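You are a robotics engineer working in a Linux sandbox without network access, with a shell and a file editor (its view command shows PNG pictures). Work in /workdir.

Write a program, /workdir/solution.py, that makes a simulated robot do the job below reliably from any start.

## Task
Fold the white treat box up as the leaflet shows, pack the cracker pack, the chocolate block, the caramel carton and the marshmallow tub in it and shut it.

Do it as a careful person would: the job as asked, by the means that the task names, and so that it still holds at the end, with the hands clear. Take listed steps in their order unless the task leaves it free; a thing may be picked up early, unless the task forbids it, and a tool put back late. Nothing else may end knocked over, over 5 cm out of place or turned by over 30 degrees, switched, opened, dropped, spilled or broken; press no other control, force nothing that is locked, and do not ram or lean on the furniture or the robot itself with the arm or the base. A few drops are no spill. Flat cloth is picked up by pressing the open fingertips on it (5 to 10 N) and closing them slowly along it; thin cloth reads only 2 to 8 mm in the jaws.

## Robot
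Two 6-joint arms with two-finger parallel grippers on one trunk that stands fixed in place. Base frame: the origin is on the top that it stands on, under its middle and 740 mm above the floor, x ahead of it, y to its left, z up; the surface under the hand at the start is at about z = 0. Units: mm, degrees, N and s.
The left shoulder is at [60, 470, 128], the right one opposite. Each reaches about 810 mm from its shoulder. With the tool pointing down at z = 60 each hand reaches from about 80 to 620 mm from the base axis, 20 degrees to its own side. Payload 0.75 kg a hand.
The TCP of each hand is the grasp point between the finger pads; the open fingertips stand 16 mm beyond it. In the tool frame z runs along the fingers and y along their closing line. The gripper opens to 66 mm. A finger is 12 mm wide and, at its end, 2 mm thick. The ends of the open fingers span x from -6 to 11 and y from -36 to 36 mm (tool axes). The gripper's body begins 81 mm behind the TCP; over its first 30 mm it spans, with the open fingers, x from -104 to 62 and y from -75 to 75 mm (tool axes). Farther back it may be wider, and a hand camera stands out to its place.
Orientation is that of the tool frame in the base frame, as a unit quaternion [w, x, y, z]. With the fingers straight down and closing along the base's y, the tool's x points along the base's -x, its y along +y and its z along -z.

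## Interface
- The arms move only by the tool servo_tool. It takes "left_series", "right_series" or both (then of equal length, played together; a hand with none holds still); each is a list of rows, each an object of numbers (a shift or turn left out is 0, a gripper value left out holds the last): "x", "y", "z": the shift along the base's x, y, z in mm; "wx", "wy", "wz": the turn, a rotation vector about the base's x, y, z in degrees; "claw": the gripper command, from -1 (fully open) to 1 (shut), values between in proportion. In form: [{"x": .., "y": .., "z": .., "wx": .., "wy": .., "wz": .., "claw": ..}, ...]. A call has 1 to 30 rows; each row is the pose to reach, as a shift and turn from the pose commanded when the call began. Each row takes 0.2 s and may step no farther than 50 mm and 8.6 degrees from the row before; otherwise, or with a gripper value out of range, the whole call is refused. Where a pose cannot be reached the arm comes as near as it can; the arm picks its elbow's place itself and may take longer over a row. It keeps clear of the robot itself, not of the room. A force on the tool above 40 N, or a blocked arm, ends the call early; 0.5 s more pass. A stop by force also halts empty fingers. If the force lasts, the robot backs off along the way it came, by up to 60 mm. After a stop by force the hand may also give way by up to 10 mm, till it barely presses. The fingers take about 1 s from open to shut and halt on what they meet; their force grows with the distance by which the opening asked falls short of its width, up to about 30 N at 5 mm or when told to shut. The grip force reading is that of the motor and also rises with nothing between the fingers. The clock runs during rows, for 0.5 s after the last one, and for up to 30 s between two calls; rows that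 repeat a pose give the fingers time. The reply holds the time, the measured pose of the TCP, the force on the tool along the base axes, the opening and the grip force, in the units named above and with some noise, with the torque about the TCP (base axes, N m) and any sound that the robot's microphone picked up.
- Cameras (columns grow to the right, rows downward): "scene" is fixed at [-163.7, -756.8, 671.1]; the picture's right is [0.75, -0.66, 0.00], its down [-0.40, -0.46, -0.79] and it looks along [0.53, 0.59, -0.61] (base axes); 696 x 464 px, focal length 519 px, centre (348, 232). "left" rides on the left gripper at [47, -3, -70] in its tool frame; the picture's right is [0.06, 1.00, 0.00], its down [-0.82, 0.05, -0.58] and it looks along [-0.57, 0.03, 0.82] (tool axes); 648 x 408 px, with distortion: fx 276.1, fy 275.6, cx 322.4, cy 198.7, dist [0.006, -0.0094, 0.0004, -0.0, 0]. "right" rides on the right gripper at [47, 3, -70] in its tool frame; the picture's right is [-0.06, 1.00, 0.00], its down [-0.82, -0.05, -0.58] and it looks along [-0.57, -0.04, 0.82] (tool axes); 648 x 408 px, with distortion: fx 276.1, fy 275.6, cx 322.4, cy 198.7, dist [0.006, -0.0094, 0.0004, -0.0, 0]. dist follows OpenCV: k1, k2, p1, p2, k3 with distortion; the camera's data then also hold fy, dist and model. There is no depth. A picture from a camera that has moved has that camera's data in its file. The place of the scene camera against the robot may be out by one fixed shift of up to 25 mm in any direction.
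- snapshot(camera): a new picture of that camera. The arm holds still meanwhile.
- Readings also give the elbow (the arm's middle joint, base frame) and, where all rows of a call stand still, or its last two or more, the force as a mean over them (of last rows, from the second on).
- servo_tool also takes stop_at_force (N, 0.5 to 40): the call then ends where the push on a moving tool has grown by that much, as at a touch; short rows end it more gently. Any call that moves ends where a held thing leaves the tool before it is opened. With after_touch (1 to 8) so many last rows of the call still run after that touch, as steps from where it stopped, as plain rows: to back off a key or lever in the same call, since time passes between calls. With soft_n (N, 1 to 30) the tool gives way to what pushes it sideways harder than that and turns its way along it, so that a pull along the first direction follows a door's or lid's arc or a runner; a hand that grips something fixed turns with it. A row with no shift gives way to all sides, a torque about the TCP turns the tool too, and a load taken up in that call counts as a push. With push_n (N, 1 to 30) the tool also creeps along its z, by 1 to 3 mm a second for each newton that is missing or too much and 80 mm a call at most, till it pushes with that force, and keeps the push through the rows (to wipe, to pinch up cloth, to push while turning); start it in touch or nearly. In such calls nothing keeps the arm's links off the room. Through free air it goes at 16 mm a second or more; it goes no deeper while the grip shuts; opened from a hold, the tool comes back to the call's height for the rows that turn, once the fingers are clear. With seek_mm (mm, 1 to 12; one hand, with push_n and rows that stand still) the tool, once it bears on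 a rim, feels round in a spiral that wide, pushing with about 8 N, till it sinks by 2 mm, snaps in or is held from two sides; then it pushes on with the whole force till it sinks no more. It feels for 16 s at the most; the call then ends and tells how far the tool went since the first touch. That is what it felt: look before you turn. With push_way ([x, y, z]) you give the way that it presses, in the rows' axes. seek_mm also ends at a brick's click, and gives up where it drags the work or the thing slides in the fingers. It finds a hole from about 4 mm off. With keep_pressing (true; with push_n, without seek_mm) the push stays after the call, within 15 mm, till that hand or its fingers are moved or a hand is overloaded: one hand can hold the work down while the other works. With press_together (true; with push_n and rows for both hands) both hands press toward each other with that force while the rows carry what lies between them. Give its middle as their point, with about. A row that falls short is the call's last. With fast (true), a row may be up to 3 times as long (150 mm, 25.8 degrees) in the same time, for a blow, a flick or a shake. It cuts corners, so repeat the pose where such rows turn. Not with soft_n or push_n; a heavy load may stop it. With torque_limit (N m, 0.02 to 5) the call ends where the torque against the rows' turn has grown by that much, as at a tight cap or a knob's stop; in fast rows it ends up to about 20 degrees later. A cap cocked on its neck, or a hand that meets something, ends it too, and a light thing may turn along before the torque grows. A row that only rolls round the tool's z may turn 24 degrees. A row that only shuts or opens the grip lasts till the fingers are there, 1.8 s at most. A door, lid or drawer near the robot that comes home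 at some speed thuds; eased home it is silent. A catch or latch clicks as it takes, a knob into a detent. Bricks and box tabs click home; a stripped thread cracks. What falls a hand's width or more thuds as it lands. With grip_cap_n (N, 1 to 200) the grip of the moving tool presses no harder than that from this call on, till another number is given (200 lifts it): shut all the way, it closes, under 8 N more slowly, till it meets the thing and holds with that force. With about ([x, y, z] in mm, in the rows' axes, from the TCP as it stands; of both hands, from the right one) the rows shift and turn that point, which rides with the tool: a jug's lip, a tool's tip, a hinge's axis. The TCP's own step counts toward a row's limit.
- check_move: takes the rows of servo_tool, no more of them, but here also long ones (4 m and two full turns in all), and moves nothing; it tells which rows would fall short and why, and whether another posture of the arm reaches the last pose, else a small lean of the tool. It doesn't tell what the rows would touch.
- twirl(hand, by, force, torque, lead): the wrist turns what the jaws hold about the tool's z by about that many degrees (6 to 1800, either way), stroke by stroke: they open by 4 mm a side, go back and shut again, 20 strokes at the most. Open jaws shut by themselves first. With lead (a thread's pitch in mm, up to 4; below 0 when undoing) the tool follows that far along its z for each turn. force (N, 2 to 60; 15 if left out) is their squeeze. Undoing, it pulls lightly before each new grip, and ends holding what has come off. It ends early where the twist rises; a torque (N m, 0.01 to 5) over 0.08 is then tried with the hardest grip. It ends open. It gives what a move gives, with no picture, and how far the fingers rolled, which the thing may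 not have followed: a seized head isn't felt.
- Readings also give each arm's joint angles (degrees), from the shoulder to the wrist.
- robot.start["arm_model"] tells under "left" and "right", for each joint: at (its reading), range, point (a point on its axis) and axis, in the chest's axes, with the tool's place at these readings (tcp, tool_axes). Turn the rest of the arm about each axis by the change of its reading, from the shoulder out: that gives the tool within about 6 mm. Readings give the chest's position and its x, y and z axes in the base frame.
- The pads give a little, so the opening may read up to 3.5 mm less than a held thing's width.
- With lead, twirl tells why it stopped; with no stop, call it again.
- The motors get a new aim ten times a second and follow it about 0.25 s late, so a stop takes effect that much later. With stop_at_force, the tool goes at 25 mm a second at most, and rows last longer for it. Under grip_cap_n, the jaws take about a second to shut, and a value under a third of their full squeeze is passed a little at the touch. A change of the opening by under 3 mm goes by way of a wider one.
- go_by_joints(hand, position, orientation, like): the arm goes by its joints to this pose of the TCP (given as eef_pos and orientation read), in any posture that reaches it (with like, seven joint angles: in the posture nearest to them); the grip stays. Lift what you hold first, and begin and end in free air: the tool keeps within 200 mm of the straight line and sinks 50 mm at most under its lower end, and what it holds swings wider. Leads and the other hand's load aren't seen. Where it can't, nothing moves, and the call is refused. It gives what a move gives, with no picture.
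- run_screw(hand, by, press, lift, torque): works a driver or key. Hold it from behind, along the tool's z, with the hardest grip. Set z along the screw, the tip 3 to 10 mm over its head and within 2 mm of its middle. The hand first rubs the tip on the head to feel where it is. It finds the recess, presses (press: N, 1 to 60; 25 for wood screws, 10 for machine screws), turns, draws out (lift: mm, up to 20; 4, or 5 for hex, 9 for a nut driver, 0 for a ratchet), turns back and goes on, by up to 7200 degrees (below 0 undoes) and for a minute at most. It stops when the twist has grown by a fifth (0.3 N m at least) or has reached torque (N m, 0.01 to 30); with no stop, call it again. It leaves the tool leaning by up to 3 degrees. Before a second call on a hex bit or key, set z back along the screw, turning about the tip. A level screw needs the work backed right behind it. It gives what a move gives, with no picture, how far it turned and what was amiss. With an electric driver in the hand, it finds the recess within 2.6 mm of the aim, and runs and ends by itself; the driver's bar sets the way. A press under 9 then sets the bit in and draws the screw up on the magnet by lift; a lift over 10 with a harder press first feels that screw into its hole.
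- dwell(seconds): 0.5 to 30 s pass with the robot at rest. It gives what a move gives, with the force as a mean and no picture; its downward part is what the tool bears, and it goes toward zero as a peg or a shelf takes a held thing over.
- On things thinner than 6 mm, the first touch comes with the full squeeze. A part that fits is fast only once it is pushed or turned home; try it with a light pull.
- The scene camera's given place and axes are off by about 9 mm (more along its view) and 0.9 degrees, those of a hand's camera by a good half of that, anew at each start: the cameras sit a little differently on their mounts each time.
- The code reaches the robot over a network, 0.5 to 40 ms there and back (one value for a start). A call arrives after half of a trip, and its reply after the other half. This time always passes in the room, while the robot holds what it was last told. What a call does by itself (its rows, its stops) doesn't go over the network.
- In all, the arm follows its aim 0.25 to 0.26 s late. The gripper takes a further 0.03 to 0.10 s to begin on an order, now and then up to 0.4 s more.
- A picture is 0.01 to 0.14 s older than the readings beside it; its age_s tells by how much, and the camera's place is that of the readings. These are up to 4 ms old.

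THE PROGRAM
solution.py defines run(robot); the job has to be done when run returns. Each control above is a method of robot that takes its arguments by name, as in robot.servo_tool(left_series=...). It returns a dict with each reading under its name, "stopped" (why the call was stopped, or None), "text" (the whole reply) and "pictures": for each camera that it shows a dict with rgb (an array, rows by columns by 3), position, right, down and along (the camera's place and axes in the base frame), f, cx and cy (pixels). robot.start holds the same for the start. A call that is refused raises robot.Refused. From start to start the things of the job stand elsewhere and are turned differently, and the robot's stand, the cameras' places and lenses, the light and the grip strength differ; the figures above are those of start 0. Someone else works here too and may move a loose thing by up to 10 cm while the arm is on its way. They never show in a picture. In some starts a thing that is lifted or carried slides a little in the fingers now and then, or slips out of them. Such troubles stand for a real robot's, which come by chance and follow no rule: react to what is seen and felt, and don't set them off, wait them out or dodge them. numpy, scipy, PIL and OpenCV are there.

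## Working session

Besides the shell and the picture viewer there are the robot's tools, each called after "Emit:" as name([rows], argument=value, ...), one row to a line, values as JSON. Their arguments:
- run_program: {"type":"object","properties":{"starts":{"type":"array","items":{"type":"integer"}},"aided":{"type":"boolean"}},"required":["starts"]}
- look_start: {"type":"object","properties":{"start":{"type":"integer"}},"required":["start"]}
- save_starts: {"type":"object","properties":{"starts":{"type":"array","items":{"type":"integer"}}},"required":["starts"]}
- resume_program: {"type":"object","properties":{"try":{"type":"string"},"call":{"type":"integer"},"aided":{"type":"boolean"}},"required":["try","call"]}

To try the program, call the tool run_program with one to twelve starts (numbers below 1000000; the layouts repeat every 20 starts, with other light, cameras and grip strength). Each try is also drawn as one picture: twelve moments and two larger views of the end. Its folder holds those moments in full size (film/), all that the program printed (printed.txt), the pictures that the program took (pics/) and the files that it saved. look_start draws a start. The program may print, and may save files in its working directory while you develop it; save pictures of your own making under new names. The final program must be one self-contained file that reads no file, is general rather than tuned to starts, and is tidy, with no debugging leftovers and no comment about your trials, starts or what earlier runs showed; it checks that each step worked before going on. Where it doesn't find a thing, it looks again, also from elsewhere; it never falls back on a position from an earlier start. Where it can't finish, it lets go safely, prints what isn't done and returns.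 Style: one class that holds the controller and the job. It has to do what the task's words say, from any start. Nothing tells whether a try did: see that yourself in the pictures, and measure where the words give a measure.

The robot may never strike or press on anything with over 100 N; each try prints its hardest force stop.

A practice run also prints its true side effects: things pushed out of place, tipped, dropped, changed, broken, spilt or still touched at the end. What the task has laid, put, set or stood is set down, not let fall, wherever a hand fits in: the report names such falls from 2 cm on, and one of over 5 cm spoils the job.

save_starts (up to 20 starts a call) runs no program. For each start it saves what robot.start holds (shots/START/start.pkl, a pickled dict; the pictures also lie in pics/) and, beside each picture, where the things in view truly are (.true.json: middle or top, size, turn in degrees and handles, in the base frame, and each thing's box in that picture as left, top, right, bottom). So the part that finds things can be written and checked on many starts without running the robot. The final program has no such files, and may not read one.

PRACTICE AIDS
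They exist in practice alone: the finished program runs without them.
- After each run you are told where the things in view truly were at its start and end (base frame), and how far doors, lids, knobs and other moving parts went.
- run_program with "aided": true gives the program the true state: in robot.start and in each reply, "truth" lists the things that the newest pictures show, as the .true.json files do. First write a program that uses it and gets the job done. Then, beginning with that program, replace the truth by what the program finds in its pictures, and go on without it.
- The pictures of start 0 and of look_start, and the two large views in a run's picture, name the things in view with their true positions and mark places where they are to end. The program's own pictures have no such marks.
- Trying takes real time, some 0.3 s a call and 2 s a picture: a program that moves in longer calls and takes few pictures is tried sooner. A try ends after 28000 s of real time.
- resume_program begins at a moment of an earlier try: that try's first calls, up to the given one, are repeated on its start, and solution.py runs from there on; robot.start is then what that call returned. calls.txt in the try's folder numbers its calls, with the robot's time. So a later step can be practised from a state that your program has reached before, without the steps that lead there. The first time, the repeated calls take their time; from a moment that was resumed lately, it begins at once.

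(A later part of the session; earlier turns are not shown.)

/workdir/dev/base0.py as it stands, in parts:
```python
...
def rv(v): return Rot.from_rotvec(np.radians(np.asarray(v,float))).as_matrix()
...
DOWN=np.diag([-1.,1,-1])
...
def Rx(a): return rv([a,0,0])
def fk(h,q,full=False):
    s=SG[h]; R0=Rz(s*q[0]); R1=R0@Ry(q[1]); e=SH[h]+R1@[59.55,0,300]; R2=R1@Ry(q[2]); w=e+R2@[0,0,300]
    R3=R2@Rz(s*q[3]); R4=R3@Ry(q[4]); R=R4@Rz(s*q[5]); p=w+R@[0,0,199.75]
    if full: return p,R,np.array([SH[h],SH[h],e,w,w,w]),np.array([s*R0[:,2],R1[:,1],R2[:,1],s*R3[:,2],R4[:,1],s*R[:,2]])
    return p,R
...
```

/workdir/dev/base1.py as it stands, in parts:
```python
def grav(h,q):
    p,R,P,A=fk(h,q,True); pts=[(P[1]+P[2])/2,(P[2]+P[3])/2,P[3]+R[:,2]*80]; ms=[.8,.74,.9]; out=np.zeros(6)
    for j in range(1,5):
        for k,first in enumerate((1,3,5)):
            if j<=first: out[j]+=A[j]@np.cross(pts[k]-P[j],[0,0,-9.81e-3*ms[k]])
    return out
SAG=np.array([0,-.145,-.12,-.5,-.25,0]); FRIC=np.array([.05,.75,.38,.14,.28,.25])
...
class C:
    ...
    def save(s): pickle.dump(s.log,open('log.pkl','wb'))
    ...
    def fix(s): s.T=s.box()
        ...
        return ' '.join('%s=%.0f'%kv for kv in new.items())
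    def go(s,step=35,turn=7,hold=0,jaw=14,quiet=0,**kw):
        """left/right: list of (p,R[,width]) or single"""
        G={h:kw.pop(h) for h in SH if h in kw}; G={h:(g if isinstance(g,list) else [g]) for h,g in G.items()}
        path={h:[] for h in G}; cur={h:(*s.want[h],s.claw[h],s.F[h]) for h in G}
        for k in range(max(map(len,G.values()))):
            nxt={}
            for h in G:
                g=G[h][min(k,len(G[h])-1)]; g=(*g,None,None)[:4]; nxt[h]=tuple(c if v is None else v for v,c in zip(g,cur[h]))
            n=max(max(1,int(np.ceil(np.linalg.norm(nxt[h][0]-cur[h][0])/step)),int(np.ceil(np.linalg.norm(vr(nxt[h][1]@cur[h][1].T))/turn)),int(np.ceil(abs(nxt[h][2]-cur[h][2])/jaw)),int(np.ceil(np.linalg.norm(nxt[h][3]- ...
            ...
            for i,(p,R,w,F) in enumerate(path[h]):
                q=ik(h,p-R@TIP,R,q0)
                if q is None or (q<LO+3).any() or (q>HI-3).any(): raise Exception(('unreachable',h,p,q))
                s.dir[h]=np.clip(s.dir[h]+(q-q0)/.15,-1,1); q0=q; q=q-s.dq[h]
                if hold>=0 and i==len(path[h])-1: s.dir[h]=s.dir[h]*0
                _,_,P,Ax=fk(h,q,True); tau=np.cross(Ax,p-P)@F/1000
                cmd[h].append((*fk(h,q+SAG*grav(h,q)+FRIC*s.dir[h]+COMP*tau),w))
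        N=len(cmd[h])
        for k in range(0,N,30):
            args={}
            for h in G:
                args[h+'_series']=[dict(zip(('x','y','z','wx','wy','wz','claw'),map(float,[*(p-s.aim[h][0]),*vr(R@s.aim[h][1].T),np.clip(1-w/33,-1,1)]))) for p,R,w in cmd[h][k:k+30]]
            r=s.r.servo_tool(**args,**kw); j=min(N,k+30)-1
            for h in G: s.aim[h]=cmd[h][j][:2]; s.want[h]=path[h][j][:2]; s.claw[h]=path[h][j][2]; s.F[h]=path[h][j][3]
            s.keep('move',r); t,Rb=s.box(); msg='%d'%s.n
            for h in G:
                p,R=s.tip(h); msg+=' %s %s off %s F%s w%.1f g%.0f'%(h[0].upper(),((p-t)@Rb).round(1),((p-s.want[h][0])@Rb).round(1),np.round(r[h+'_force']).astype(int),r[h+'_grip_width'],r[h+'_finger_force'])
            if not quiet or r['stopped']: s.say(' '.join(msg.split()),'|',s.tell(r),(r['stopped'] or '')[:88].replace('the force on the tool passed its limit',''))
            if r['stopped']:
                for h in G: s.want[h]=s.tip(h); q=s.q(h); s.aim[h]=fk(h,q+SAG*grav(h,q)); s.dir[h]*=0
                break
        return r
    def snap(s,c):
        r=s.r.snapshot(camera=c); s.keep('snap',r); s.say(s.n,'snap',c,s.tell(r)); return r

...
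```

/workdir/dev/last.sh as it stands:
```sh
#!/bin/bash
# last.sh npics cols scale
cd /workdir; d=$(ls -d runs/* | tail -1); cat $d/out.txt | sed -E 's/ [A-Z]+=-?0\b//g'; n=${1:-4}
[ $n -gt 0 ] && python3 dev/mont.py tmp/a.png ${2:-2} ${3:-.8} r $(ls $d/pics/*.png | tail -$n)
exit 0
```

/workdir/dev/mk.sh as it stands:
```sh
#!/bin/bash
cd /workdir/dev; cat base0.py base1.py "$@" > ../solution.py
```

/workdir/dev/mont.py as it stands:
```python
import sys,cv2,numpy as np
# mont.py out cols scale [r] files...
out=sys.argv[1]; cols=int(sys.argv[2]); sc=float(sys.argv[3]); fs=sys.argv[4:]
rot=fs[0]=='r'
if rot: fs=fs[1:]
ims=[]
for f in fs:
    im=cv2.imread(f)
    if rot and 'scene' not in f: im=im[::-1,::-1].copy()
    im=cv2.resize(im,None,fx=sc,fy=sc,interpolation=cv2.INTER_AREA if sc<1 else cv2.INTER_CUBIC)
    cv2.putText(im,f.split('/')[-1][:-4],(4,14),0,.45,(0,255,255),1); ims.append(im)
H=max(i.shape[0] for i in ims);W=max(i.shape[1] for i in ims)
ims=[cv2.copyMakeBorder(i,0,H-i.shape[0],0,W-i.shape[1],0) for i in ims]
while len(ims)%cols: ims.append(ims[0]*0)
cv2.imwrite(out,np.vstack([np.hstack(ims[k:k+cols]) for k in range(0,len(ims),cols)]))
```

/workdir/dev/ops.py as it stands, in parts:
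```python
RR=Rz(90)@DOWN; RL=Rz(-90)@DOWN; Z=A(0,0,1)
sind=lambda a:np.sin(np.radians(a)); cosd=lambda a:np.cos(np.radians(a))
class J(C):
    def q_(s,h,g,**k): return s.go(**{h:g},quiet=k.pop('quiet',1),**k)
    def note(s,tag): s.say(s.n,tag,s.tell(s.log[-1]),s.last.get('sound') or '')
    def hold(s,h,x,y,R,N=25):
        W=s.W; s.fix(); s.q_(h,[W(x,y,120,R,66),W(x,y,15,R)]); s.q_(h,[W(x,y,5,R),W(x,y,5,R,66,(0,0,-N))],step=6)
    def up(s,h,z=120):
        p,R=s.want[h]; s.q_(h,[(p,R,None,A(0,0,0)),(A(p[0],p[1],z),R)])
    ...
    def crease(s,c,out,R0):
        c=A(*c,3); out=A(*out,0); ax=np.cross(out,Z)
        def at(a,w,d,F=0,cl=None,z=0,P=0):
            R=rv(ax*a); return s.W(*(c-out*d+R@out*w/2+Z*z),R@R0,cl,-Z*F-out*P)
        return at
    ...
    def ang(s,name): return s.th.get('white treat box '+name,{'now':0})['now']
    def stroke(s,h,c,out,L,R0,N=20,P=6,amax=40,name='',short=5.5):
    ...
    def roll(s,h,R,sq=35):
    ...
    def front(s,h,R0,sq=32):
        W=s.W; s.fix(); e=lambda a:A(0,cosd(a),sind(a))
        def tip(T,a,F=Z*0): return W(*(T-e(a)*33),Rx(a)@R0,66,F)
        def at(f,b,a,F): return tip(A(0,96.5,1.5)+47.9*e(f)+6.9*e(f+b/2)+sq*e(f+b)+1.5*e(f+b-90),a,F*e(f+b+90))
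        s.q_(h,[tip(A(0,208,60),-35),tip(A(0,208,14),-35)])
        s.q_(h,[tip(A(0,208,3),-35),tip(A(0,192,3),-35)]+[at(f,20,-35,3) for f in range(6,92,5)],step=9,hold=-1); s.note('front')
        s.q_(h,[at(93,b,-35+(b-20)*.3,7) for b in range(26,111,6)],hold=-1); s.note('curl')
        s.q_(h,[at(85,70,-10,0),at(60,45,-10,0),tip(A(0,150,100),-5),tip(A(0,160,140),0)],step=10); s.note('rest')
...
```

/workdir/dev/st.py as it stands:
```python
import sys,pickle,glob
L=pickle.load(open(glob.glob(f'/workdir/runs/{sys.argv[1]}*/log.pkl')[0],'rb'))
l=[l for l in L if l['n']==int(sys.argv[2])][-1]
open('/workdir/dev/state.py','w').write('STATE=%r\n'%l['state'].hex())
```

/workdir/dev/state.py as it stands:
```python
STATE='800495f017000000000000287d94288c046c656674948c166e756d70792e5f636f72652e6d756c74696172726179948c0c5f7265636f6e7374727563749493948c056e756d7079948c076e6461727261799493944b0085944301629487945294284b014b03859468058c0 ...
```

View /workdir/tmp/a.png

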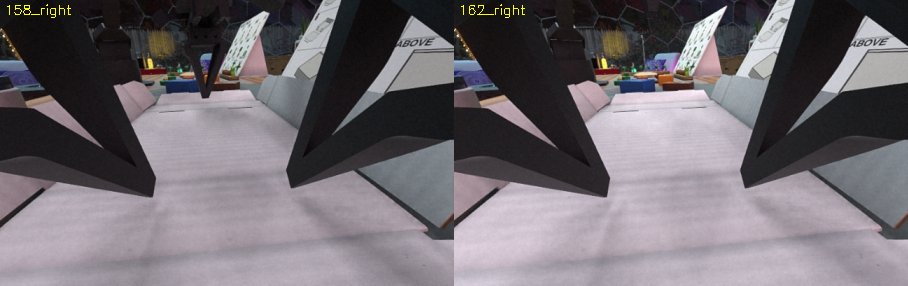

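```bash
cd /workdir/dev; python3 - <<'E'
s=open('base1.py').read()
s=s.replace("""        for k in range(0,N,30):
            args={}""","""        k=0
        while k<N:
            args={}""")
s=s.replace("""s.aim[h]=fk(h,q+SAG*grav(h,q)); s.dir[h]*=0
                break
""","""s.aim[h]=fk(h,q+SAG*grav(h,q)); s.dir[h]*=0
                if on and 'left the tool' in r['stopped']: k=min(N-1,k+int(r['stopped'].split()[3])); on-=1; continue
                break
            k+=30
""").replace("quiet=0,**kw","quiet=0,on=0,**kw")
open('base1.py','w').write(s)
E
cat >> ops.py <<'E'
    def over(s,h,c,out,L,R0,d=41,end=162,N=18,r=27):
        at=s.crease(c,out,R0); s.fix()
        s.q_(h,[at(0,66,d,0,66,65)]); s.snap(h); s.fix(); s.q_(h,at(0,66,d,0,66,15),step=15); s.q_(h,[at(0,66,d),at(0,66,d,N),at(12,66,d,N),at(24,64,d,N,62)],step=6,turn=4,hold=-1); P=[]
        for th in np.linspace(80,end,20):
            v=A(r*cosd(th)+1.5*sind(th)+d,r*sind(th)-1.5*cosd(th)-1.5); w=np.hypot(*v); a=np.degrees(np.arctan2(v[1],v[0])); P.append(at(a,w,d,N,w-3*sind(th)))
        s.q_(h,P,hold=2,on=3,quiet=0)
        s.q_(h,[at(a,w,d,0,z=6),at(10,w,d-8,0,z=28),at(0,w,d-25,0,z=65)],step=8,on=2); s.note('rest')
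    def ear(s,h,sx,sy,R0,lean=0,end=150,r=45):
        W=s.W; s.fix(); c=A(sx*(91.5+15*sind(lean)),sy*93.3,0); R=rv(A(-15*sy,26*sx,0))@R0
        def at(th,o,z=14): return W(*(c+r*A(-sx*sind(th),sy*cosd(th),0)+o*A(sx*cosd(th),sy*sind(th),0)+Z*(z+r*sind(th)*sind(lean))),R,3)
        s.q_(h,[at(0,35,90),at(0,20)]); s.snap(h)
        for ts in ((0,10,20),(30,40,50,60),range(70,end+1,10)): s.q_(h,[at(t,np.interp(t,[0,90,150],[3,8,22]),14+t*.1) for t in ts],step=8,hold=-1); s.note('ear')
        s.q_(h,[at(end-30,20,36),at(end-50,20,90)]); s.note('rest')
E
cat > e9.py <<'E'
def run(robot):
    b=J(robot,STATE); W=b.W
    try:
        HL=Rx(-30)@RL; HR=Rx(30)@RR
        b.over('right',(-91.5,40),(-1,0),47.8,RR); b.over('right',(91.5,20),(1,0),47.8,RR)
        b.hold('right',0,-80,HR,15); b.q_('left',W(0,160,120,RL,3))
        for sx in (1,-1): b.ear('left',sx,1,RL,lean=0,end=160)
        b.snap('right')
    finally: b.save()
E
./mk.sh state.py ops.py e9.py; python3 dry.py 10 022 73 2>&1| tail
```

```text
dry ok
```

Emit:
resume_program(try="022_start10", call=73, aided=true)

```text
start 10: the program ran to its end; ended at 181 s after 28 calls; force stops 0; side effects: treat box is still touched; picture: runs/026_start10/film.png
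truly, at the start (base frame, mm): white treat box middle [231.0, -58.0, 2.0], turned 179.0 degrees; cracker pack middle [262.0, 212.0, 15.0], turned -36.0 degrees; white treat box inside top [231.0, -59.0, 3.0], turned 179.0 degrees; chocolate block middle [365.0, 211.0, 10.0], turned -32.0 degrees; caramel carton middle [356.0, 350.0, 15.0], turned -102.0 degrees; marshmallow tub middle [55.0, 145.0, 18.0], turned 95.0 degrees; white treat box lid flap middle [228.0, -405.0, 2.0], turned to 0.0 degrees (shut 90.0, open 0.0); white treat box left lid wing middle [335.0, -298.0, 2.0], turned to 0.0 degrees (shut 90.0, open 0.0); coconut collar middle [350.0, 440.0, 15.0], turned -90.0 degrees; top shoot middle [460.0, 477.0, 29.0], turned -90.0 degrees; large trunk ring middle [375.0, 545.0, 8.0], turned -90.0 degrees; white treat box lid middle [229.0, -294.0, 2.0], turned to 0.0 degrees (shut 90.0, open 0.0); small coconut middle [460.0, 529.0, 21.0], turned -90.0 degrees; medium trunk ring middle [290.0, 545.0, 8.0], turned -90.0 degrees; palm crown middle [230.0, 440.0, 13.0], turned -90.0 degrees; small coconut middle [460.0, 581.0, 21.0], turned -90.0 degrees
truly, at the end (base frame, mm): white treat box middle [239.0, -79.0, 1.0], turned 179.0 degrees; cracker pack middle [262.0, 212.0, 15.0], turned -36.0 degrees; white treat box inside top [239.0, -81.0, 3.0], turned 179.0 degrees; chocolate block middle [365.0, 211.0, 10.0], turned -32.0 degrees; caramel carton middle [356.0, 350.0, 15.0], turned -102.0 degrees; marshmallow tub middle [55.0, 145.0, 18.0], turned 95.0 degrees; white treat box back wall middle [237.0, -200.0, 2.0], turned to 0.4 degrees (shut 90.0, open 0.0); white treat box right front ear middle [171.0, 22.0, 32.0], turned to 77.2 degrees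 (shut 90.0, open 0.0); white treat box left back ear middle [336.0, -201.0, 24.0], turned to -0.6 degrees (shut 90.0, open 0.0); white treat box right back ear middle [138.0, -197.0, 24.0], turned to -2.3 degrees (shut 90.0, open 0.0); white treat box front wall middle [242.0, 42.0, 2.0], turned to 0.1 degrees (shut 90.0, open 0.0); white treat box wall top middle [242.0, 69.0, 2.0], turned to -0.0 degrees (shut 90.0, open 0.0); white treat box left side middle [338.0, -81.0, 25.0], turned to 73.5 degrees (shut 90.0, open 0.0); white treat box inner wall middle [243.0, 96.0, 2.0], turned to -0.0 degrees (shut 90.0, open 0.0); white treat box right side middle [142.0, -77.0, 25.0], turned to 75.4 degrees (shut 90.0, open 0.0); white treat box left front ear middle [312.0, 20.0, 33.0], turned to 75.3 degrees (shut 90.0, open 0.0)
truly, parts that move: white treat box lid flap turns from 90 (shut) to 0 (open) degrees: 0 at the start, 0 to 0 on the way, 0 at the end; white treat box left lid wing turns from 90 (shut) to 0 (open) degrees: 0 at the start, 0 to 0.1 on the way, 0.1 at the end; white treat box lid turns from 90 (shut) to 0 (open) degrees: 0 at the start, -0.4 to 0 on the way, -0.4 at the end; white treat box right side turns from 90 (shut) to 0 (open) degrees: 68.3 at the start, 68.3 to 143.8 on the way, 75.4 at the end; white treat box right front ear turns from 90 (shut) to 0 (open) degrees: -0.2 at the start, -15.9 to 151.7 on the way, 77.2 at the end; white treat box right back ear turns from 90 (shut) to 0 (open) degrees: -0 at the start, -16.1 to -0 on the way, -2.3 at the end; white treat box front wall turns from 90 (shut) to 0 (open) degrees: 0.1 at the start, 0.1 to 0.1 on the way, 0.1 at the end; white treat box wall top turns from 90 (shut) to 0 (open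) degrees: -0.1 at the start, -0.1 to -0 on the way, -0 at the end
```

```bash
cd /workdir; dev/last.sh 0 | grep -v -e snap 
```

```text
78 R [-66.1 38.3 10.5] off [-7.3 -1.2 3.4] F[-4 -6 26] w18.8 g7 | box [239, -73, 2] 179 t0 RS=144 RFE=-16 RBE=-16 
79 rest box [265, -77, 2] 176 t0 RS=80 RFE=-2 RBE=-2 
84 R [67.4 17.6 10.1] off [ 8.9 -2. 2.9] F[ 2 0 22] w18.9 g6 | box [265, -77, 2] 176 t0 LS=141 LFE=-11 LBE=-11 
85 rest box [238, -81, 2] 179 t0 LS=78 LFE=-1 LBE=-1 
91 ear box [239, -79, 1] 179 t0 LS=84 LFE=21 
92 ear box [239, -79, 1] 179 t0 LFE=58 
93 ear box [239, -79, 1] 179 t0 LS=76 LFE=147 
94 rest box [239, -79, 1] 179 t0 LS=74 LFE=75 
97 ear box [239, -79, 1] 179 t0 RS=85 RFE=19 
98 ear box [239, -79, 1] 179 t0 RFE=55 
99 ear box [239, -79, 1] 179 t0 RS=80 RFE=152 
100 rest box [239, -79, 1] 179 t0 RS=75 RFE=77 
```

```bash
cd /workdir/dev; python3 st.py 026 85; cat >> ops.py <<'E'
    def over(s,h,name,c,out,L,R0,end=168,N=20):
        at=s.crease(c,out,R0); s.fix()
        s.q_(h,[at(0,66,40,0,66,65)]); s.snap(h); s.fix(); d=min(L+8,64-L*cosd(s.ang(name))); r=min(d-16,L-9)
        s.q_(h,[at(0,66,d-7,0,66,55),at(0,66,d-7,0,66,15)],step=15); s.q_(h,[at(0,66,d,z=6),at(0,66,d),at(0,66,d,N)],step=6); P=[(12,66),(22,66)]
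        for th in np.linspace(100,end,16):
            v=A(r*cosd(th)+1.5*sind(th)+d,r*sind(th)-1.5*cosd(th)-1.5); P.append((np.degrees(np.arctan2(v[1],v[0])),min(66,np.hypot(*v))))
        s.q_(h,[at(a,w,d,N,w-3) for a,w in P],turn=4,hold=2,on=3,quiet=0)
        s.q_(h,[at(a,w,d,N/2,min(66,w+3)) for a,w in P[::-2]]+[at(0,66,d,N/2,66)],on=2); s.q_(h,[at(0,66,d,0,z=3),at(0,66,d-10,z=15),at(0,66,d-20,z=65)],step=15); s.note('rest')
E
cat > e9.py <<'E'
def run(robot):
    b=J(robot,STATE); W=b.W
    try:
        HL=Rx(-30)@RL; HR=Rx(30)@RR
        b.over('right','left side',(91.5,20),(1,0),47.8,RR); b.over('right','right side',(-91.5,40),(-1,0),47.8,RR)
        b.hold('right',0,-80,HR,15); b.q_('left',W(0,160,120,RL,3))
        for sx in (1,-1): b.ear('left',sx,1,RL,lean=0,end=150)
        b.up('right',40); b.q_('left',W(0,170,120,DOWN,66))
        if min(b.ang('left front ear'),b.ang('right front ear'))<50: return
        b.stroke('left',(0,147),(0,1),50.3,DOWN,name='inner wall',short=7)
        b.hold('right',0,-115,HR,20)
        b.front('left',DOWN); b.snap('right')
        b.roll('left',DOWN)
    finally: b.save()
E
./mk.sh state.py ops.py e9.py; python3 dry.py 10 026 85 2>&1| tail
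```

```text
90 {'z': 10}
97 {'z': 11}
dry ok
```

Emit:
resume_program(try="026_start10", call=85, aided=true)

```text
start 10: the program ran to its end; ended at 271 s after 62 calls; force stops 2, the hardest at 43 N; side effects: treat box back is still touched; picture: runs/027_start10/film.png
truly, at the start (base frame, mm): white treat box middle [231.0, -58.0, 2.0], turned 179.0 degrees; cracker pack middle [262.0, 212.0, 15.0], turned -36.0 degrees; white treat box inside top [231.0, -59.0, 3.0], turned 179.0 degrees; chocolate block middle [365.0, 211.0, 10.0], turned -32.0 degrees; caramel carton middle [356.0, 350.0, 15.0], turned -102.0 degrees; marshmallow tub middle [55.0, 145.0, 18.0], turned 95.0 degrees; white treat box lid flap middle [228.0, -405.0, 2.0], turned to 0.0 degrees (shut 90.0, open 0.0); white treat box left lid wing middle [335.0, -298.0, 2.0], turned to 0.0 degrees (shut 90.0, open 0.0); coconut collar middle [350.0, 440.0, 15.0], turned -90.0 degrees; top shoot middle [460.0, 477.0, 29.0], turned -90.0 degrees; large trunk ring middle [375.0, 545.0, 8.0], turned -90.0 degrees; white treat box lid middle [229.0, -294.0, 2.0], turned to 0.0 degrees (shut 90.0, open 0.0); small coconut middle [460.0, 529.0, 21.0], turned -90.0 degrees; medium trunk ring middle [290.0, 545.0, 8.0], turned -90.0 degrees; palm crown middle [230.0, 440.0, 13.0], turned -90.0 degrees; small coconut middle [460.0, 581.0, 21.0], turned -90.0 degrees
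truly, at the end (base frame, mm): white treat box middle [238.0, -85.0, 2.0], turned 178.0 degrees; cracker pack middle [262.0, 212.0, 15.0], turned -36.0 degrees; white treat box inside top [238.0, -86.0, 3.0], turned 178.0 degrees; chocolate block middle [365.0, 211.0, 10.0], turned -32.0 degrees; caramel carton middle [356.0, 350.0, 15.0], turned -102.0 degrees; marshmallow tub middle [55.0, 145.0, 18.0], turned 95.0 degrees; white treat box back wall middle [235.0, -205.0, 2.0], turned to 0.0 degrees (shut 90.0, open 0.0); white treat box left back ear middle [335.0, -207.0, 25.0], turned to -11.1 degrees (shut 90.0, open 0.0); white treat box right back ear middle [131.0, -200.0, 24.0], turned to -22.5 degrees (shut 90.0, open 0.0); white treat box lid middle [232.0, -321.0, 2.0], turned to 0.0 degrees (shut 90.0, open 0.0); white treat box left front ear middle [308.0, 15.0, 29.0], turned to 73.2 degrees (shut 90.0, open 0.0); white treat box right front ear middle [175.0, 19.0, 28.0], turned to 73.1 degrees (shut 90.0, open 0.0); white treat box front wall middle [242.0, 36.0, 2.0], turned to -0.0 degrees (shut 90.0, open 0.0); white treat box wall top middle [242.0, 64.0, 2.0], turned to 0.3 degrees (shut 90.0, open 0.0); white treat box inner wall middle [243.0, 90.0, 3.0], turned to 3.8 degrees (shut 90.0, open 0.0); white treat box left lid wing middle [338.0, -327.0, 2.0], turned to 0.1 degrees (shut 90.0, open 0.0)
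truly, parts that move: white treat box lid flap turns from 90 (shut) to 0 (open) degrees: 0 at the start, 0 to 0 on the way, 0 at the end; white treat box left lid wing turns from 90 (shut) to 0 (open) degrees: 0 at the start, 0 to 0.1 on the way, 0.1 at the end; white treat box lid turns from 90 (shut) to 0 (open) degrees: 0 at the start, -0.6 to 0.1 on the way, 0 at the end; white treat box right side turns from 90 (shut) to 0 (open) degrees: 68.3 at the start, 68.3 to 153.1 on the way, 84.3 at the end; white treat box right front ear turns from 90 (shut) to 0 (open) degrees: -0.2 at the start, -42.4 to 146.1 on the way, 73.1 at the end; white treat box right back ear turns from 90 (shut) to 0 (open) degrees: -0 at the start, -42.8 to -0 on the way, -22.5 at the end; white treat box front wall turns from 90 (shut) to 0 (open) degrees: 0.1 at the start, -0.2 to 0.3 on the way, -0 at the end; white treat box wall top turns from 90 (shut) to 0 (open) degrees: -0.1 at the start, -0.1 to 12.1 on the way, 0.3 at the end
```

```bash
cd /workdir; dev/last.sh 2 2 .7 | grep -v -e snap 
```

```text
90 R [55.6 19.6 14.2] off [ 9.5 -0.4 7.2] F[ 1 -2 29] w19.4 g7 | box [238, -81, 2] 179 t0 LS=149 LFE=-29 LBE=-29 
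92 rest box [235, -83, 2] 180 t0 LS=85 LFE=-11 LBE=-11 
97 R [-50.4 38.5 15.2] off [-5.2 -1.2 8.2] F[ 2 1 34] w19.7 g9 | box [235, -83, 2] 180 t0 RS=151 RFE=-35 RBE=-36 
98 R [-50.2 38.5 14.4] off [-4.9 -1.1 7.4] F[-4 -9 33] w19.1 g7 | box [235, -83, 2] 180 t0 RFE=-42 RBE=-43 
100 rest box [235, -83, 2] 179 t0 RS=88 RFE=-23 RBE=-23 
106 ear box [237, -81, 1] 179 t0 LFE=19 
107 ear box [237, -81, 1] 179 t0 LFE=55 
108 ear box [237, -81, 1] 179 t0 LFE=147 
109 rest box [237, -81, 1] 179 t0 LS=82 LFE=73 
112 ear box [237, -81, 1] 179 t0 RS=85 RFE=20 
113 ear box [237, -81, 1] 179 t0 RS=88 RFE=54 
114 ear box [237, -81, 1] 179 t0 RFE=146 
115 rest box [237, -81, 1] 179 t0 RS=84 RFE=73 
128 2 w53.5 g15 N21 | 12 w50.5 g11 N20 | 4 w41.6 g0 N17 rest 4 box [237, -86, 2] 179 t0 IW=4 
130 R [ 1. -117. 7.] off [ 1.5 -0.2 2. ] F[-3 -2 0] w65.4 g1 | box [238, -85, 2] 178 t0  stopped in row 7 (right hand):  at 43 N (the readi
132 L [ -0.9 179.8 20.3] off [ -0.9 122.6 -85.2] F[ 3 -4 0] w65.5 g0 | box [238, -85, 2] 178 t0  stopped in row 5 (left hand):  at 40 N (the readin
132 front box [238, -85, 2] 178 t0  
133 curl box [238, -85, 2] 178 t0  
134 rest box [238, -85, 2] 178 t0  
138 up box [238, -85, 2] 178 t0  
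139 L [-2.6 84.5 43.4] off [ -2.6 4.8 -11. ] F[0 0 4] w50.4 g0 | box [238, -85, 2] 178 t0  
140 L [-1.7 85.4 23.5] off [ -1.6 6.8 -11.9] F[-1 -1 3] w40.3 g0 | box [238, -85, 2] 178 t0  
141 L [-0.2 91.2 10. ] off [ -0.2 6.5 -10.8] F[ 6 -16 -3] w29.0 g0 | box [238, -85, 2] 178 t0  
142 L [ 0.9 98.3 9.7] off [ 0.9 4.9 -4.4] F[ 6 -15 -2] w11.5 g0 | box [238, -85, 2] 178 t0  
143 L [ 0.5 98.5 9.8] off [ 0.5 5.2 -4.3] F[-1 3 -4] w0.0 g20 | box [238, -85, 2] 178 t0  
143 shut box [238, -85, 2] 178 t0  
146 rest box [238, -85, 2] 178 t0  
```

```bash
cd /workdir/dev; ls -la; cat base0.py; cat base1.py
```

```text
total 148340
drwxr-xr-x 2 agent agent      4096 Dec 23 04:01 .
drwxr-xr-x 8 agent agent      4096 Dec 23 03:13 ..
-rw-r--r-- 1 agent agent      3819 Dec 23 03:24 base0.py
-rw-r--r-- 1 agent agent      6410 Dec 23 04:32 base1.py
-rw-r--r-- 1 agent agent 129072048 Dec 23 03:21 cal.pkl
-rw-r--r-- 1 agent agent      3899 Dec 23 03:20 cal1.py
-rw-r--r-- 1 agent agent       817 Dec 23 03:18 cal2.py
-rw-r--r-- 1 agent agent      1880 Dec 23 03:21 cal3.py
-rw-r--r-- 1 agent agent      1324 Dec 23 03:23 cal4.py
-rw-r--r-- 1 agent agent      1117 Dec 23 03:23 cal5.py
-rw-r--r-- 1 agent agent      2485 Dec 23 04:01 dry.py
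-rw-r--r-- 1 agent agent      1003 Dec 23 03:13 e1.py
-rw-r--r-- 1 agent agent       858 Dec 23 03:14 e2.py
-rw-r--r-- 1 agent agent       583 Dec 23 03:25 e3.py
-rw-r--r-- 1 agent agent       838 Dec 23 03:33 e4.py
-rw-r--r-- 1 agent agent       421 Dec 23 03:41 e5.py
-rw-r--r-- 1 agent agent      1533 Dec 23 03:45 e6.py
-rw-r--r-- 1 agent agent      1939 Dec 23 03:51 e7.py
-rw-r--r-- 1 agent agent       589 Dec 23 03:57 e8.py
-rw-r--r-- 1 agent agent       680 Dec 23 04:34 e9.py
-rw-r--r-- 1 agent agent       605 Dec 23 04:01 geo.py
-rw-r--r-- 1 agent agent       701 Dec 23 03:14 kin.py
-rwxr-xr-x 1 agent agent       240 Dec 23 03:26 last.sh
-rw-r--r-- 1 agent agent      1468 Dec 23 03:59 lay.py
-rw-r--r-- 1 agent agent      1184 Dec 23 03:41 lib1.py
-rw-r--r-- 1 agent agent      1825 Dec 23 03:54 lib2.py
-rwxr-xr-x 1 agent agent        73 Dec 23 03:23 mk.sh
-rw-r--r-- 1 agent agent       721 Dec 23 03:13 mont.py
-rw-r--r-- 1 agent agent  22656128 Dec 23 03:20 mosaic.npy
-rw-r--r-- 1 agent agent      8733 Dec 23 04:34 ops.py
-rw-r--r-- 1 agent agent       689 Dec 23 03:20 outline.pkl
-rw-r--r-- 1 agent agent      1197 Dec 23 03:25 prof.py
-rw-r--r-- 1 agent agent       734 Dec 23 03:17 r1.py
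-rw-r--r-- 1 agent agent       223 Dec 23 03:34 st.py
-rw-r--r-- 1 agent agent     12355 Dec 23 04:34 state.py
-rw-r--r-- 1 agent agent       887 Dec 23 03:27 stiff.py
-rw-r--r-- 1 agent agent      1682 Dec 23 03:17 util.py
import numpy as np, pickle, time, cv2
from scipy.spatial.transform import Rotation as Rot
def rv(v): return Rot.from_rotvec(np.radians(np.asarray(v,float))).as_matrix()
def vr(R): return np.degrees(Rot.from_matrix(R).as_rotvec())
def q2R(q): return Rot.from_quat([q[1],q[2],q[3],q[0]]).as_matrix()
def unit(v): v=np.asarray(v,float); return v/np.linalg.norm(v)
DOWN=np.diag([-1.,1,-1])
def frame(z,x):
    z=unit(z); x=np.asarray(x,float); x=unit(x-z*(x@z)); return np.column_stack([x,np.cross(z,x),z])
class B:
    def __init__(s,robot):
        s.r=robot; s.last=robot.start; s.log=[]; s.keep('start',robot.start)
        s.aim={h:s.pose(h) for h in ('left','right')}
    def keep(s,tag,r):
        d={k:v for k,v in r.items() if k!='text'}; d['tag']=tag; d['aim']=dict(getattr(s,'aim',{})); s.log.append(d)
        if 'left_eef_pos' in r: s.last=r
    def save(s): pickle.dump(s.log,open('log.pkl','wb'))
    def pose(s,h): return np.array(s.last[h+'_eef_pos']),q2R(s.last[h+'_orientation'])
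    def move(s,step=35,turn=8,hold=0,claw=None,**kw):
        goals={h:kw.pop(h) for h in ('left','right') if h in kw}
        n=1
        for h,(p,R) in goals.items():
            n=max(n,int(np.ceil(np.linalg.norm(p-s.aim[h][0])/step)),int(np.ceil(np.linalg.norm(vr(R@s.aim[h][1].T))/turn)))
        a0=dict(s.aim); fr=[min(1,(i+1)/n) for i in range(n+hold)]
        for k in range(0,len(fr),30):
            args={}; new={}
            for h,(p,R) in goals.items():
                rows=[]
                for f in fr[k:k+30]:
                    pp=a0[h][0]+(p-a0[h][0])*f; RR=rv(vr(R@a0[h][1].T)*f)@a0[h][1]
                    d=pp-s.aim[h][0]; w=vr(RR@s.aim[h][1].T)
                    row=dict(zip(('x','y','z','wx','wy','wz'),map(float,[*d,*w])))
                    if claw and h in claw: row['claw']=claw[h]
                    rows.append(row)
                args[h+'_series']=rows; new[h]=(pp,RR)
            t=time.time(); r=s.r.servo_tool(**args,**kw); s.aim.update(new); s.keep('move',r)
            for h in goals:
                p,R=s.pose(h); print(h,'aim',s.aim[h][0].round(1),'off',(p-s.aim[h][0]).round(1),vr(R@s.aim[h][1].T).round(1),'F',r[h+'_force'],'w',r[h+'_grip_width'],r['stopped'],list(r.get('pictures',{})),round(time.time()-t,1))
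        return r
    def snap(s,c):
        r=s.r.snapshot(camera=c); s.keep('snap',r); return r
SH={'left':np.array([60.,470,128]),'right':np.array([60.,-470,128])}
SG={'left':-1,'right':1}
LO=np.array([-175,-104,2,-175,-105,-175.]); HI=np.array([175,70,178,175,126,175.])
def Rz(a): return rv([0,0,a])
def Ry(a): return rv([0,a,0])
def Rx(a): return rv([a,0,0])
def fk(h,q,full=False):
    s=SG[h]; R0=Rz(s*q[0]); R1=R0@Ry(q[1]); e=SH[h]+R1@[59.55,0,300]; R2=R1@Ry(q[2]); w=e+R2@[0,0,300]
    R3=R2@Rz(s*q[3]); R4=R3@Ry(q[4]); R=R4@Rz(s*q[5]); p=w+R@[0,0,199.75]
    if full: return p,R,np.array([SH[h],SH[h],e,w,w,w]),np.array([s*R0[:,2],R1[:,1],R2[:,1],s*R3[:,2],R4[:,1],s*R[:,2]])
    return p,R
def ik(h,p,R,like=None):
    s=SG[h]; w=p-R[:,2]*199.75-SH[h]; a=np.degrees(np.arctan2(w[1],w[0])); r=np.hypot(w[0],w[1]); d=np.linalg.norm(w)
    L=np.hypot(59.55,300); o=np.degrees(np.arctan2(59.55,300))
    if d>L+300: return None
    b=np.degrees(np.arccos((L*L+d*d-9e4)/(2*L*d))); g=np.degrees(np.arccos((d*d-L*L-9e4)/(600*L)))
    q1=np.degrees(np.arctan2(r,w[2]))-b-o; q2=g+o
    M=(Rz(a)@Ry(q1+q2)).T@R
    q4=np.degrees(np.arccos(np.clip(M[2,2],-1,1))); q3=np.degrees(np.arctan2(M[1,2],M[0,2])); q5=np.degrees(np.arctan2(M[2,1],-M[2,0]))
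    q=np.array([s*a,q1,q2,s*q3,q4,s*q5])
    if like is not None:
        u=q.copy(); u[4]*=-1; u[[3,5]]=u[[3,5]]%360-180
        if abs(u-like).sum()<abs(q-like).sum(): return u
    return q
def ok(h,p,R,m=8):
    q=ik(h,p,R); return q is not None and (q>LO+m).all() and (q<HI-m).all() and q[2]>30 and q[4]>20
def grav(h,q):
    p,R,P,A=fk(h,q,True); pts=[(P[1]+P[2])/2,(P[2]+P[3])/2,P[3]+R[:,2]*80]; ms=[.8,.74,.9]; out=np.zeros(6)
    for j in range(1,5):
        for k,first in enumerate((1,3,5)):
            if j<=first: out[j]+=A[j]@np.cross(pts[k]-P[j],[0,0,-9.81e-3*ms[k]])
    return out
SAG=np.array([0,-.145,-.12,-.5,-.25,0]); FRIC=np.array([.05,.75,.38,.14,.28,.25])
COMP=np.array([.43,.24,.22,.6,.3,2])
TIP=np.array([0,0,16.]); A=lambda *a:np.array(a,float)
PARTS=['left side','right side','left front ear','right front ear','front wall','wall top','inner wall','left back ear','right back ear','back wall','lid','left lid wing','right lid wing','lid flap']
SHORT='LS RS LFE RFE FW WT IW LBE RBE BW LID LW RW FL'.split()
class C:
    """poses are of the fingertip (16 mm beyond the TCP), true frame"""
    def __init__(s,robot,state=None):
        s.r=robot; s.last=robot.start; s.log=[]; s.out=open('out.txt','w'); s.n=0
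        s.dq={'right':A(-.69,-.55,.7,1.75,-.55,-2.5),'left':A(-.54,.04,-.18,.75,.75,1.1)}
        s.aim={};s.want={};s.dir={};s.claw={}; s.th={}; s.F={h:np.zeros(3) for h in SH}
        for h in SH:
            q=s.q(h); s.aim[h]=(fk(h,q+SAG*grav(h,q)*.7)[0],DOWN); s.want[h]=s.tip(h); s.dir[h]=np.zeros(6); s.claw[h]=66
        if state: s.aim,s.want,s.dir,s.claw,s.n,s.th,s.F=pickle.loads(bytes.fromhex(state))
        s.keep('start',robot.start); s.fix()
    def say(s,*a): print(*a,file=s.out,flush=True)
    def keep(s,tag,r):
        d={k:v for k,v in r.items()}; d['tag']=tag
        if tag!='start': s.n+=1
        for t in r.get('truth',[]): s.th[t['name']]=t
        d['n']=s.n; d['state']=pickle.dumps((s.aim,s.want,s.dir,s.claw,s.n,s.th,s.F)); s.log.append(d)
        if 'left_eef_pos' in r: s.last=r
    def save(s): pickle.dump(s.log,open('log.pkl','wb'))
    def q(s,h): return ik(h,np.array(s.last[h+'_eef_pos']),q2R(s.last[h+'_orientation']),np.delete(s.last[h+'_joint angles'],2))
    def tip(s,h):
        p,R=fk(h,s.q(h)+s.dq[h]); return p+R@TIP,R
    def box(s):
        for l in s.log[::-1]:
            if any(t['name']=='white treat box' for t in l['truth']): return boxpose(l['truth'])
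    def fix(s): s.T=s.box()
    def W(s,x,y,z,R=None,w=None,F=None):
        t,Rb=s.T; return (t+Rb@A(x,y,z),None if R is None else Rb@R,w,None if F is None else Rb@A(*F))
    def tell(s,r):
        th={t['name']:t for t in r.get('truth',[])}; b=th.get('white treat box')
        return ('box %s %s t%s '%(b['centre'],b['yaw'],b['tilt']) if b else '').replace('.0','')+s.changed(th)
    def changed(s,th):
        old=s.__dict__.setdefault('told',{}); new={k:th['white treat box '+n]['now'] for k,n in zip(SHORT,PARTS) if 'white treat box '+n in th}; new={k:v for k,v in new.items() if abs(v-old.get(k,0))>2}; old.update(new)
        return ' '.join('%s=%.0f'%kv for kv in new.items())
    def go(s,step=35,turn=7,hold=0,jaw=14,quiet=0,on=0,**kw):
        """left/right: list of (p,R[,width]) or single"""
        G={h:kw.pop(h) for h in SH if h in kw}; G={h:(g if isinstance(g,list) else [g]) for h,g in G.items()}
        path={h:[] for h in G}; cur={h:(*s.want[h],s.claw[h],s.F[h]) for h in G}
        for k in range(max(map(len,G.values()))):
            nxt={}
            for h in G:
                g=G[h][min(k,len(G[h])-1)]; g=(*g,None,None)[:4]; nxt[h]=tuple(c if v is None else v for v,c in zip(g,cur[h]))
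            n=max(max(1,int(np.ceil(np.linalg.norm(nxt[h][0]-cur[h][0])/step)),int(np.ceil(np.linalg.norm(vr(nxt[h][1]@cur[h][1].T))/turn)),int(np.ceil(abs(nxt[h][2]-cur[h][2])/jaw)),int(np.ceil(np.linalg.norm(nxt[h][3]-cur[h][3])/6))) for h in G)
            for h in G:
                (p0,R0,w0,f0),(p1,R1,w1,f1)=cur[h],nxt[h]
                for f in np.arange(1,n+1)/n: path[h].append((p0+(p1-p0)*f,rv(vr(R1@R0.T)*f)@R0,w0+(w1-w0)*f,f0+(f1-f0)*f))
            cur=nxt
        cmd={}
        for h in G:
            path[h]+=[path[h][-1]]*(hold+1); p,R=s.want[h]; q0=ik(h,p-R@TIP,R,s.q(h)); cmd[h]=[]
            for i,(p,R,w,F) in enumerate(path[h]):
                q=ik(h,p-R@TIP,R,q0)
                if q is None or (q<LO+3).any() or (q>HI-3).any(): raise Exception(('unreachable',h,p,q))
                s.dir[h]=np.clip(s.dir[h]+(q-q0)/.15,-1,1); q0=q; q=q-s.dq[h]
                if hold>=0 and i==len(path[h])-1: s.dir[h]=s.dir[h]*0
                _,_,P,Ax=fk(h,q,True); tau=np.cross(Ax,p-P)@F/1000
                cmd[h].append((*fk(h,q+SAG*grav(h,q)+FRIC*s.dir[h]+COMP*tau),w))
        N=len(cmd[h])
        k=0
        while k<N:
            args={}
            for h in G:
                args[h+'_series']=[dict(zip(('x','y','z','wx','wy','wz','claw'),map(float,[*(p-s.aim[h][0]),*vr(R@s.aim[h][1].T),np.clip(1-w/33,-1,1)]))) for p,R,w in cmd[h][k:k+30]]
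            r=s.r.servo_tool(**args,**kw); j=min(N,k+30)-1
            for h in G: s.aim[h]=cmd[h][j][:2]; s.want[h]=path[h][j][:2]; s.claw[h]=path[h][j][2]; s.F[h]=path[h][j][3]
            s.keep('move',r); t,Rb=s.box(); msg='%d'%s.n
            for h in G:
                p,R=s.tip(h); msg+=' %s %s off %s F%s w%.1f g%.0f'%(h[0].upper(),((p-t)@Rb).round(1),((p-s.want[h][0])@Rb).round(1),np.round(r[h+'_force']).astype(int),r[h+'_grip_width'],r[h+'_finger_force'])
            if not quiet or r['stopped']: s.say(' '.join(msg.split()),'|',s.tell(r),(r['stopped'] or '')[:88].replace('the force on the tool passed its limit',''))
            if r['stopped']:
                for h in G: s.want[h]=s.tip(h); q=s.q(h); s.aim[h]=fk(h,q+SAG*grav(h,q)); s.dir[h]*=0
                if on and 'left the tool' in r['stopped']: k=min(N-1,k+int(r['stopped'].split()[3])); on-=1; continue
                break
            k+=30
        return r
    def snap(s,c):
        r=s.r.snapshot(camera=c); s.keep('snap',r); s.say(s.n,'snap',c,s.tell(r)); return r

np.set_printoptions(suppress=True)
PIV={'left side':(91.5,0),'right side':(-91.5,0),'front wall':(0,96.5),'back wall':(0,-96.6)}
def boxpose(truth):
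    th={t['name']:t for t in truth}; b0=th['white treat box']; a=[(0,0)]; b=[b0['centre'][:2]]
    for k,v in PIV.items():
        if 'white treat box '+k in th: a.append(v); b.append(th['white treat box '+k]['pivot'][:2])
    a=np.array(a,float);b=np.array(b); U=a-a.mean(0);V=b-b.mean(0); y=np.radians(b0['yaw']+180)
    R=Rz(np.degrees(np.arctan2((U[:,0]*V[:,1]-U[:,1]*V[:,0]).sum()+3000*np.sin(y),(U*V).sum()+3000*np.cos(y))))
    return np.r_[b.mean(0)-R[:2,:2]@a.mean(0),0],R
```

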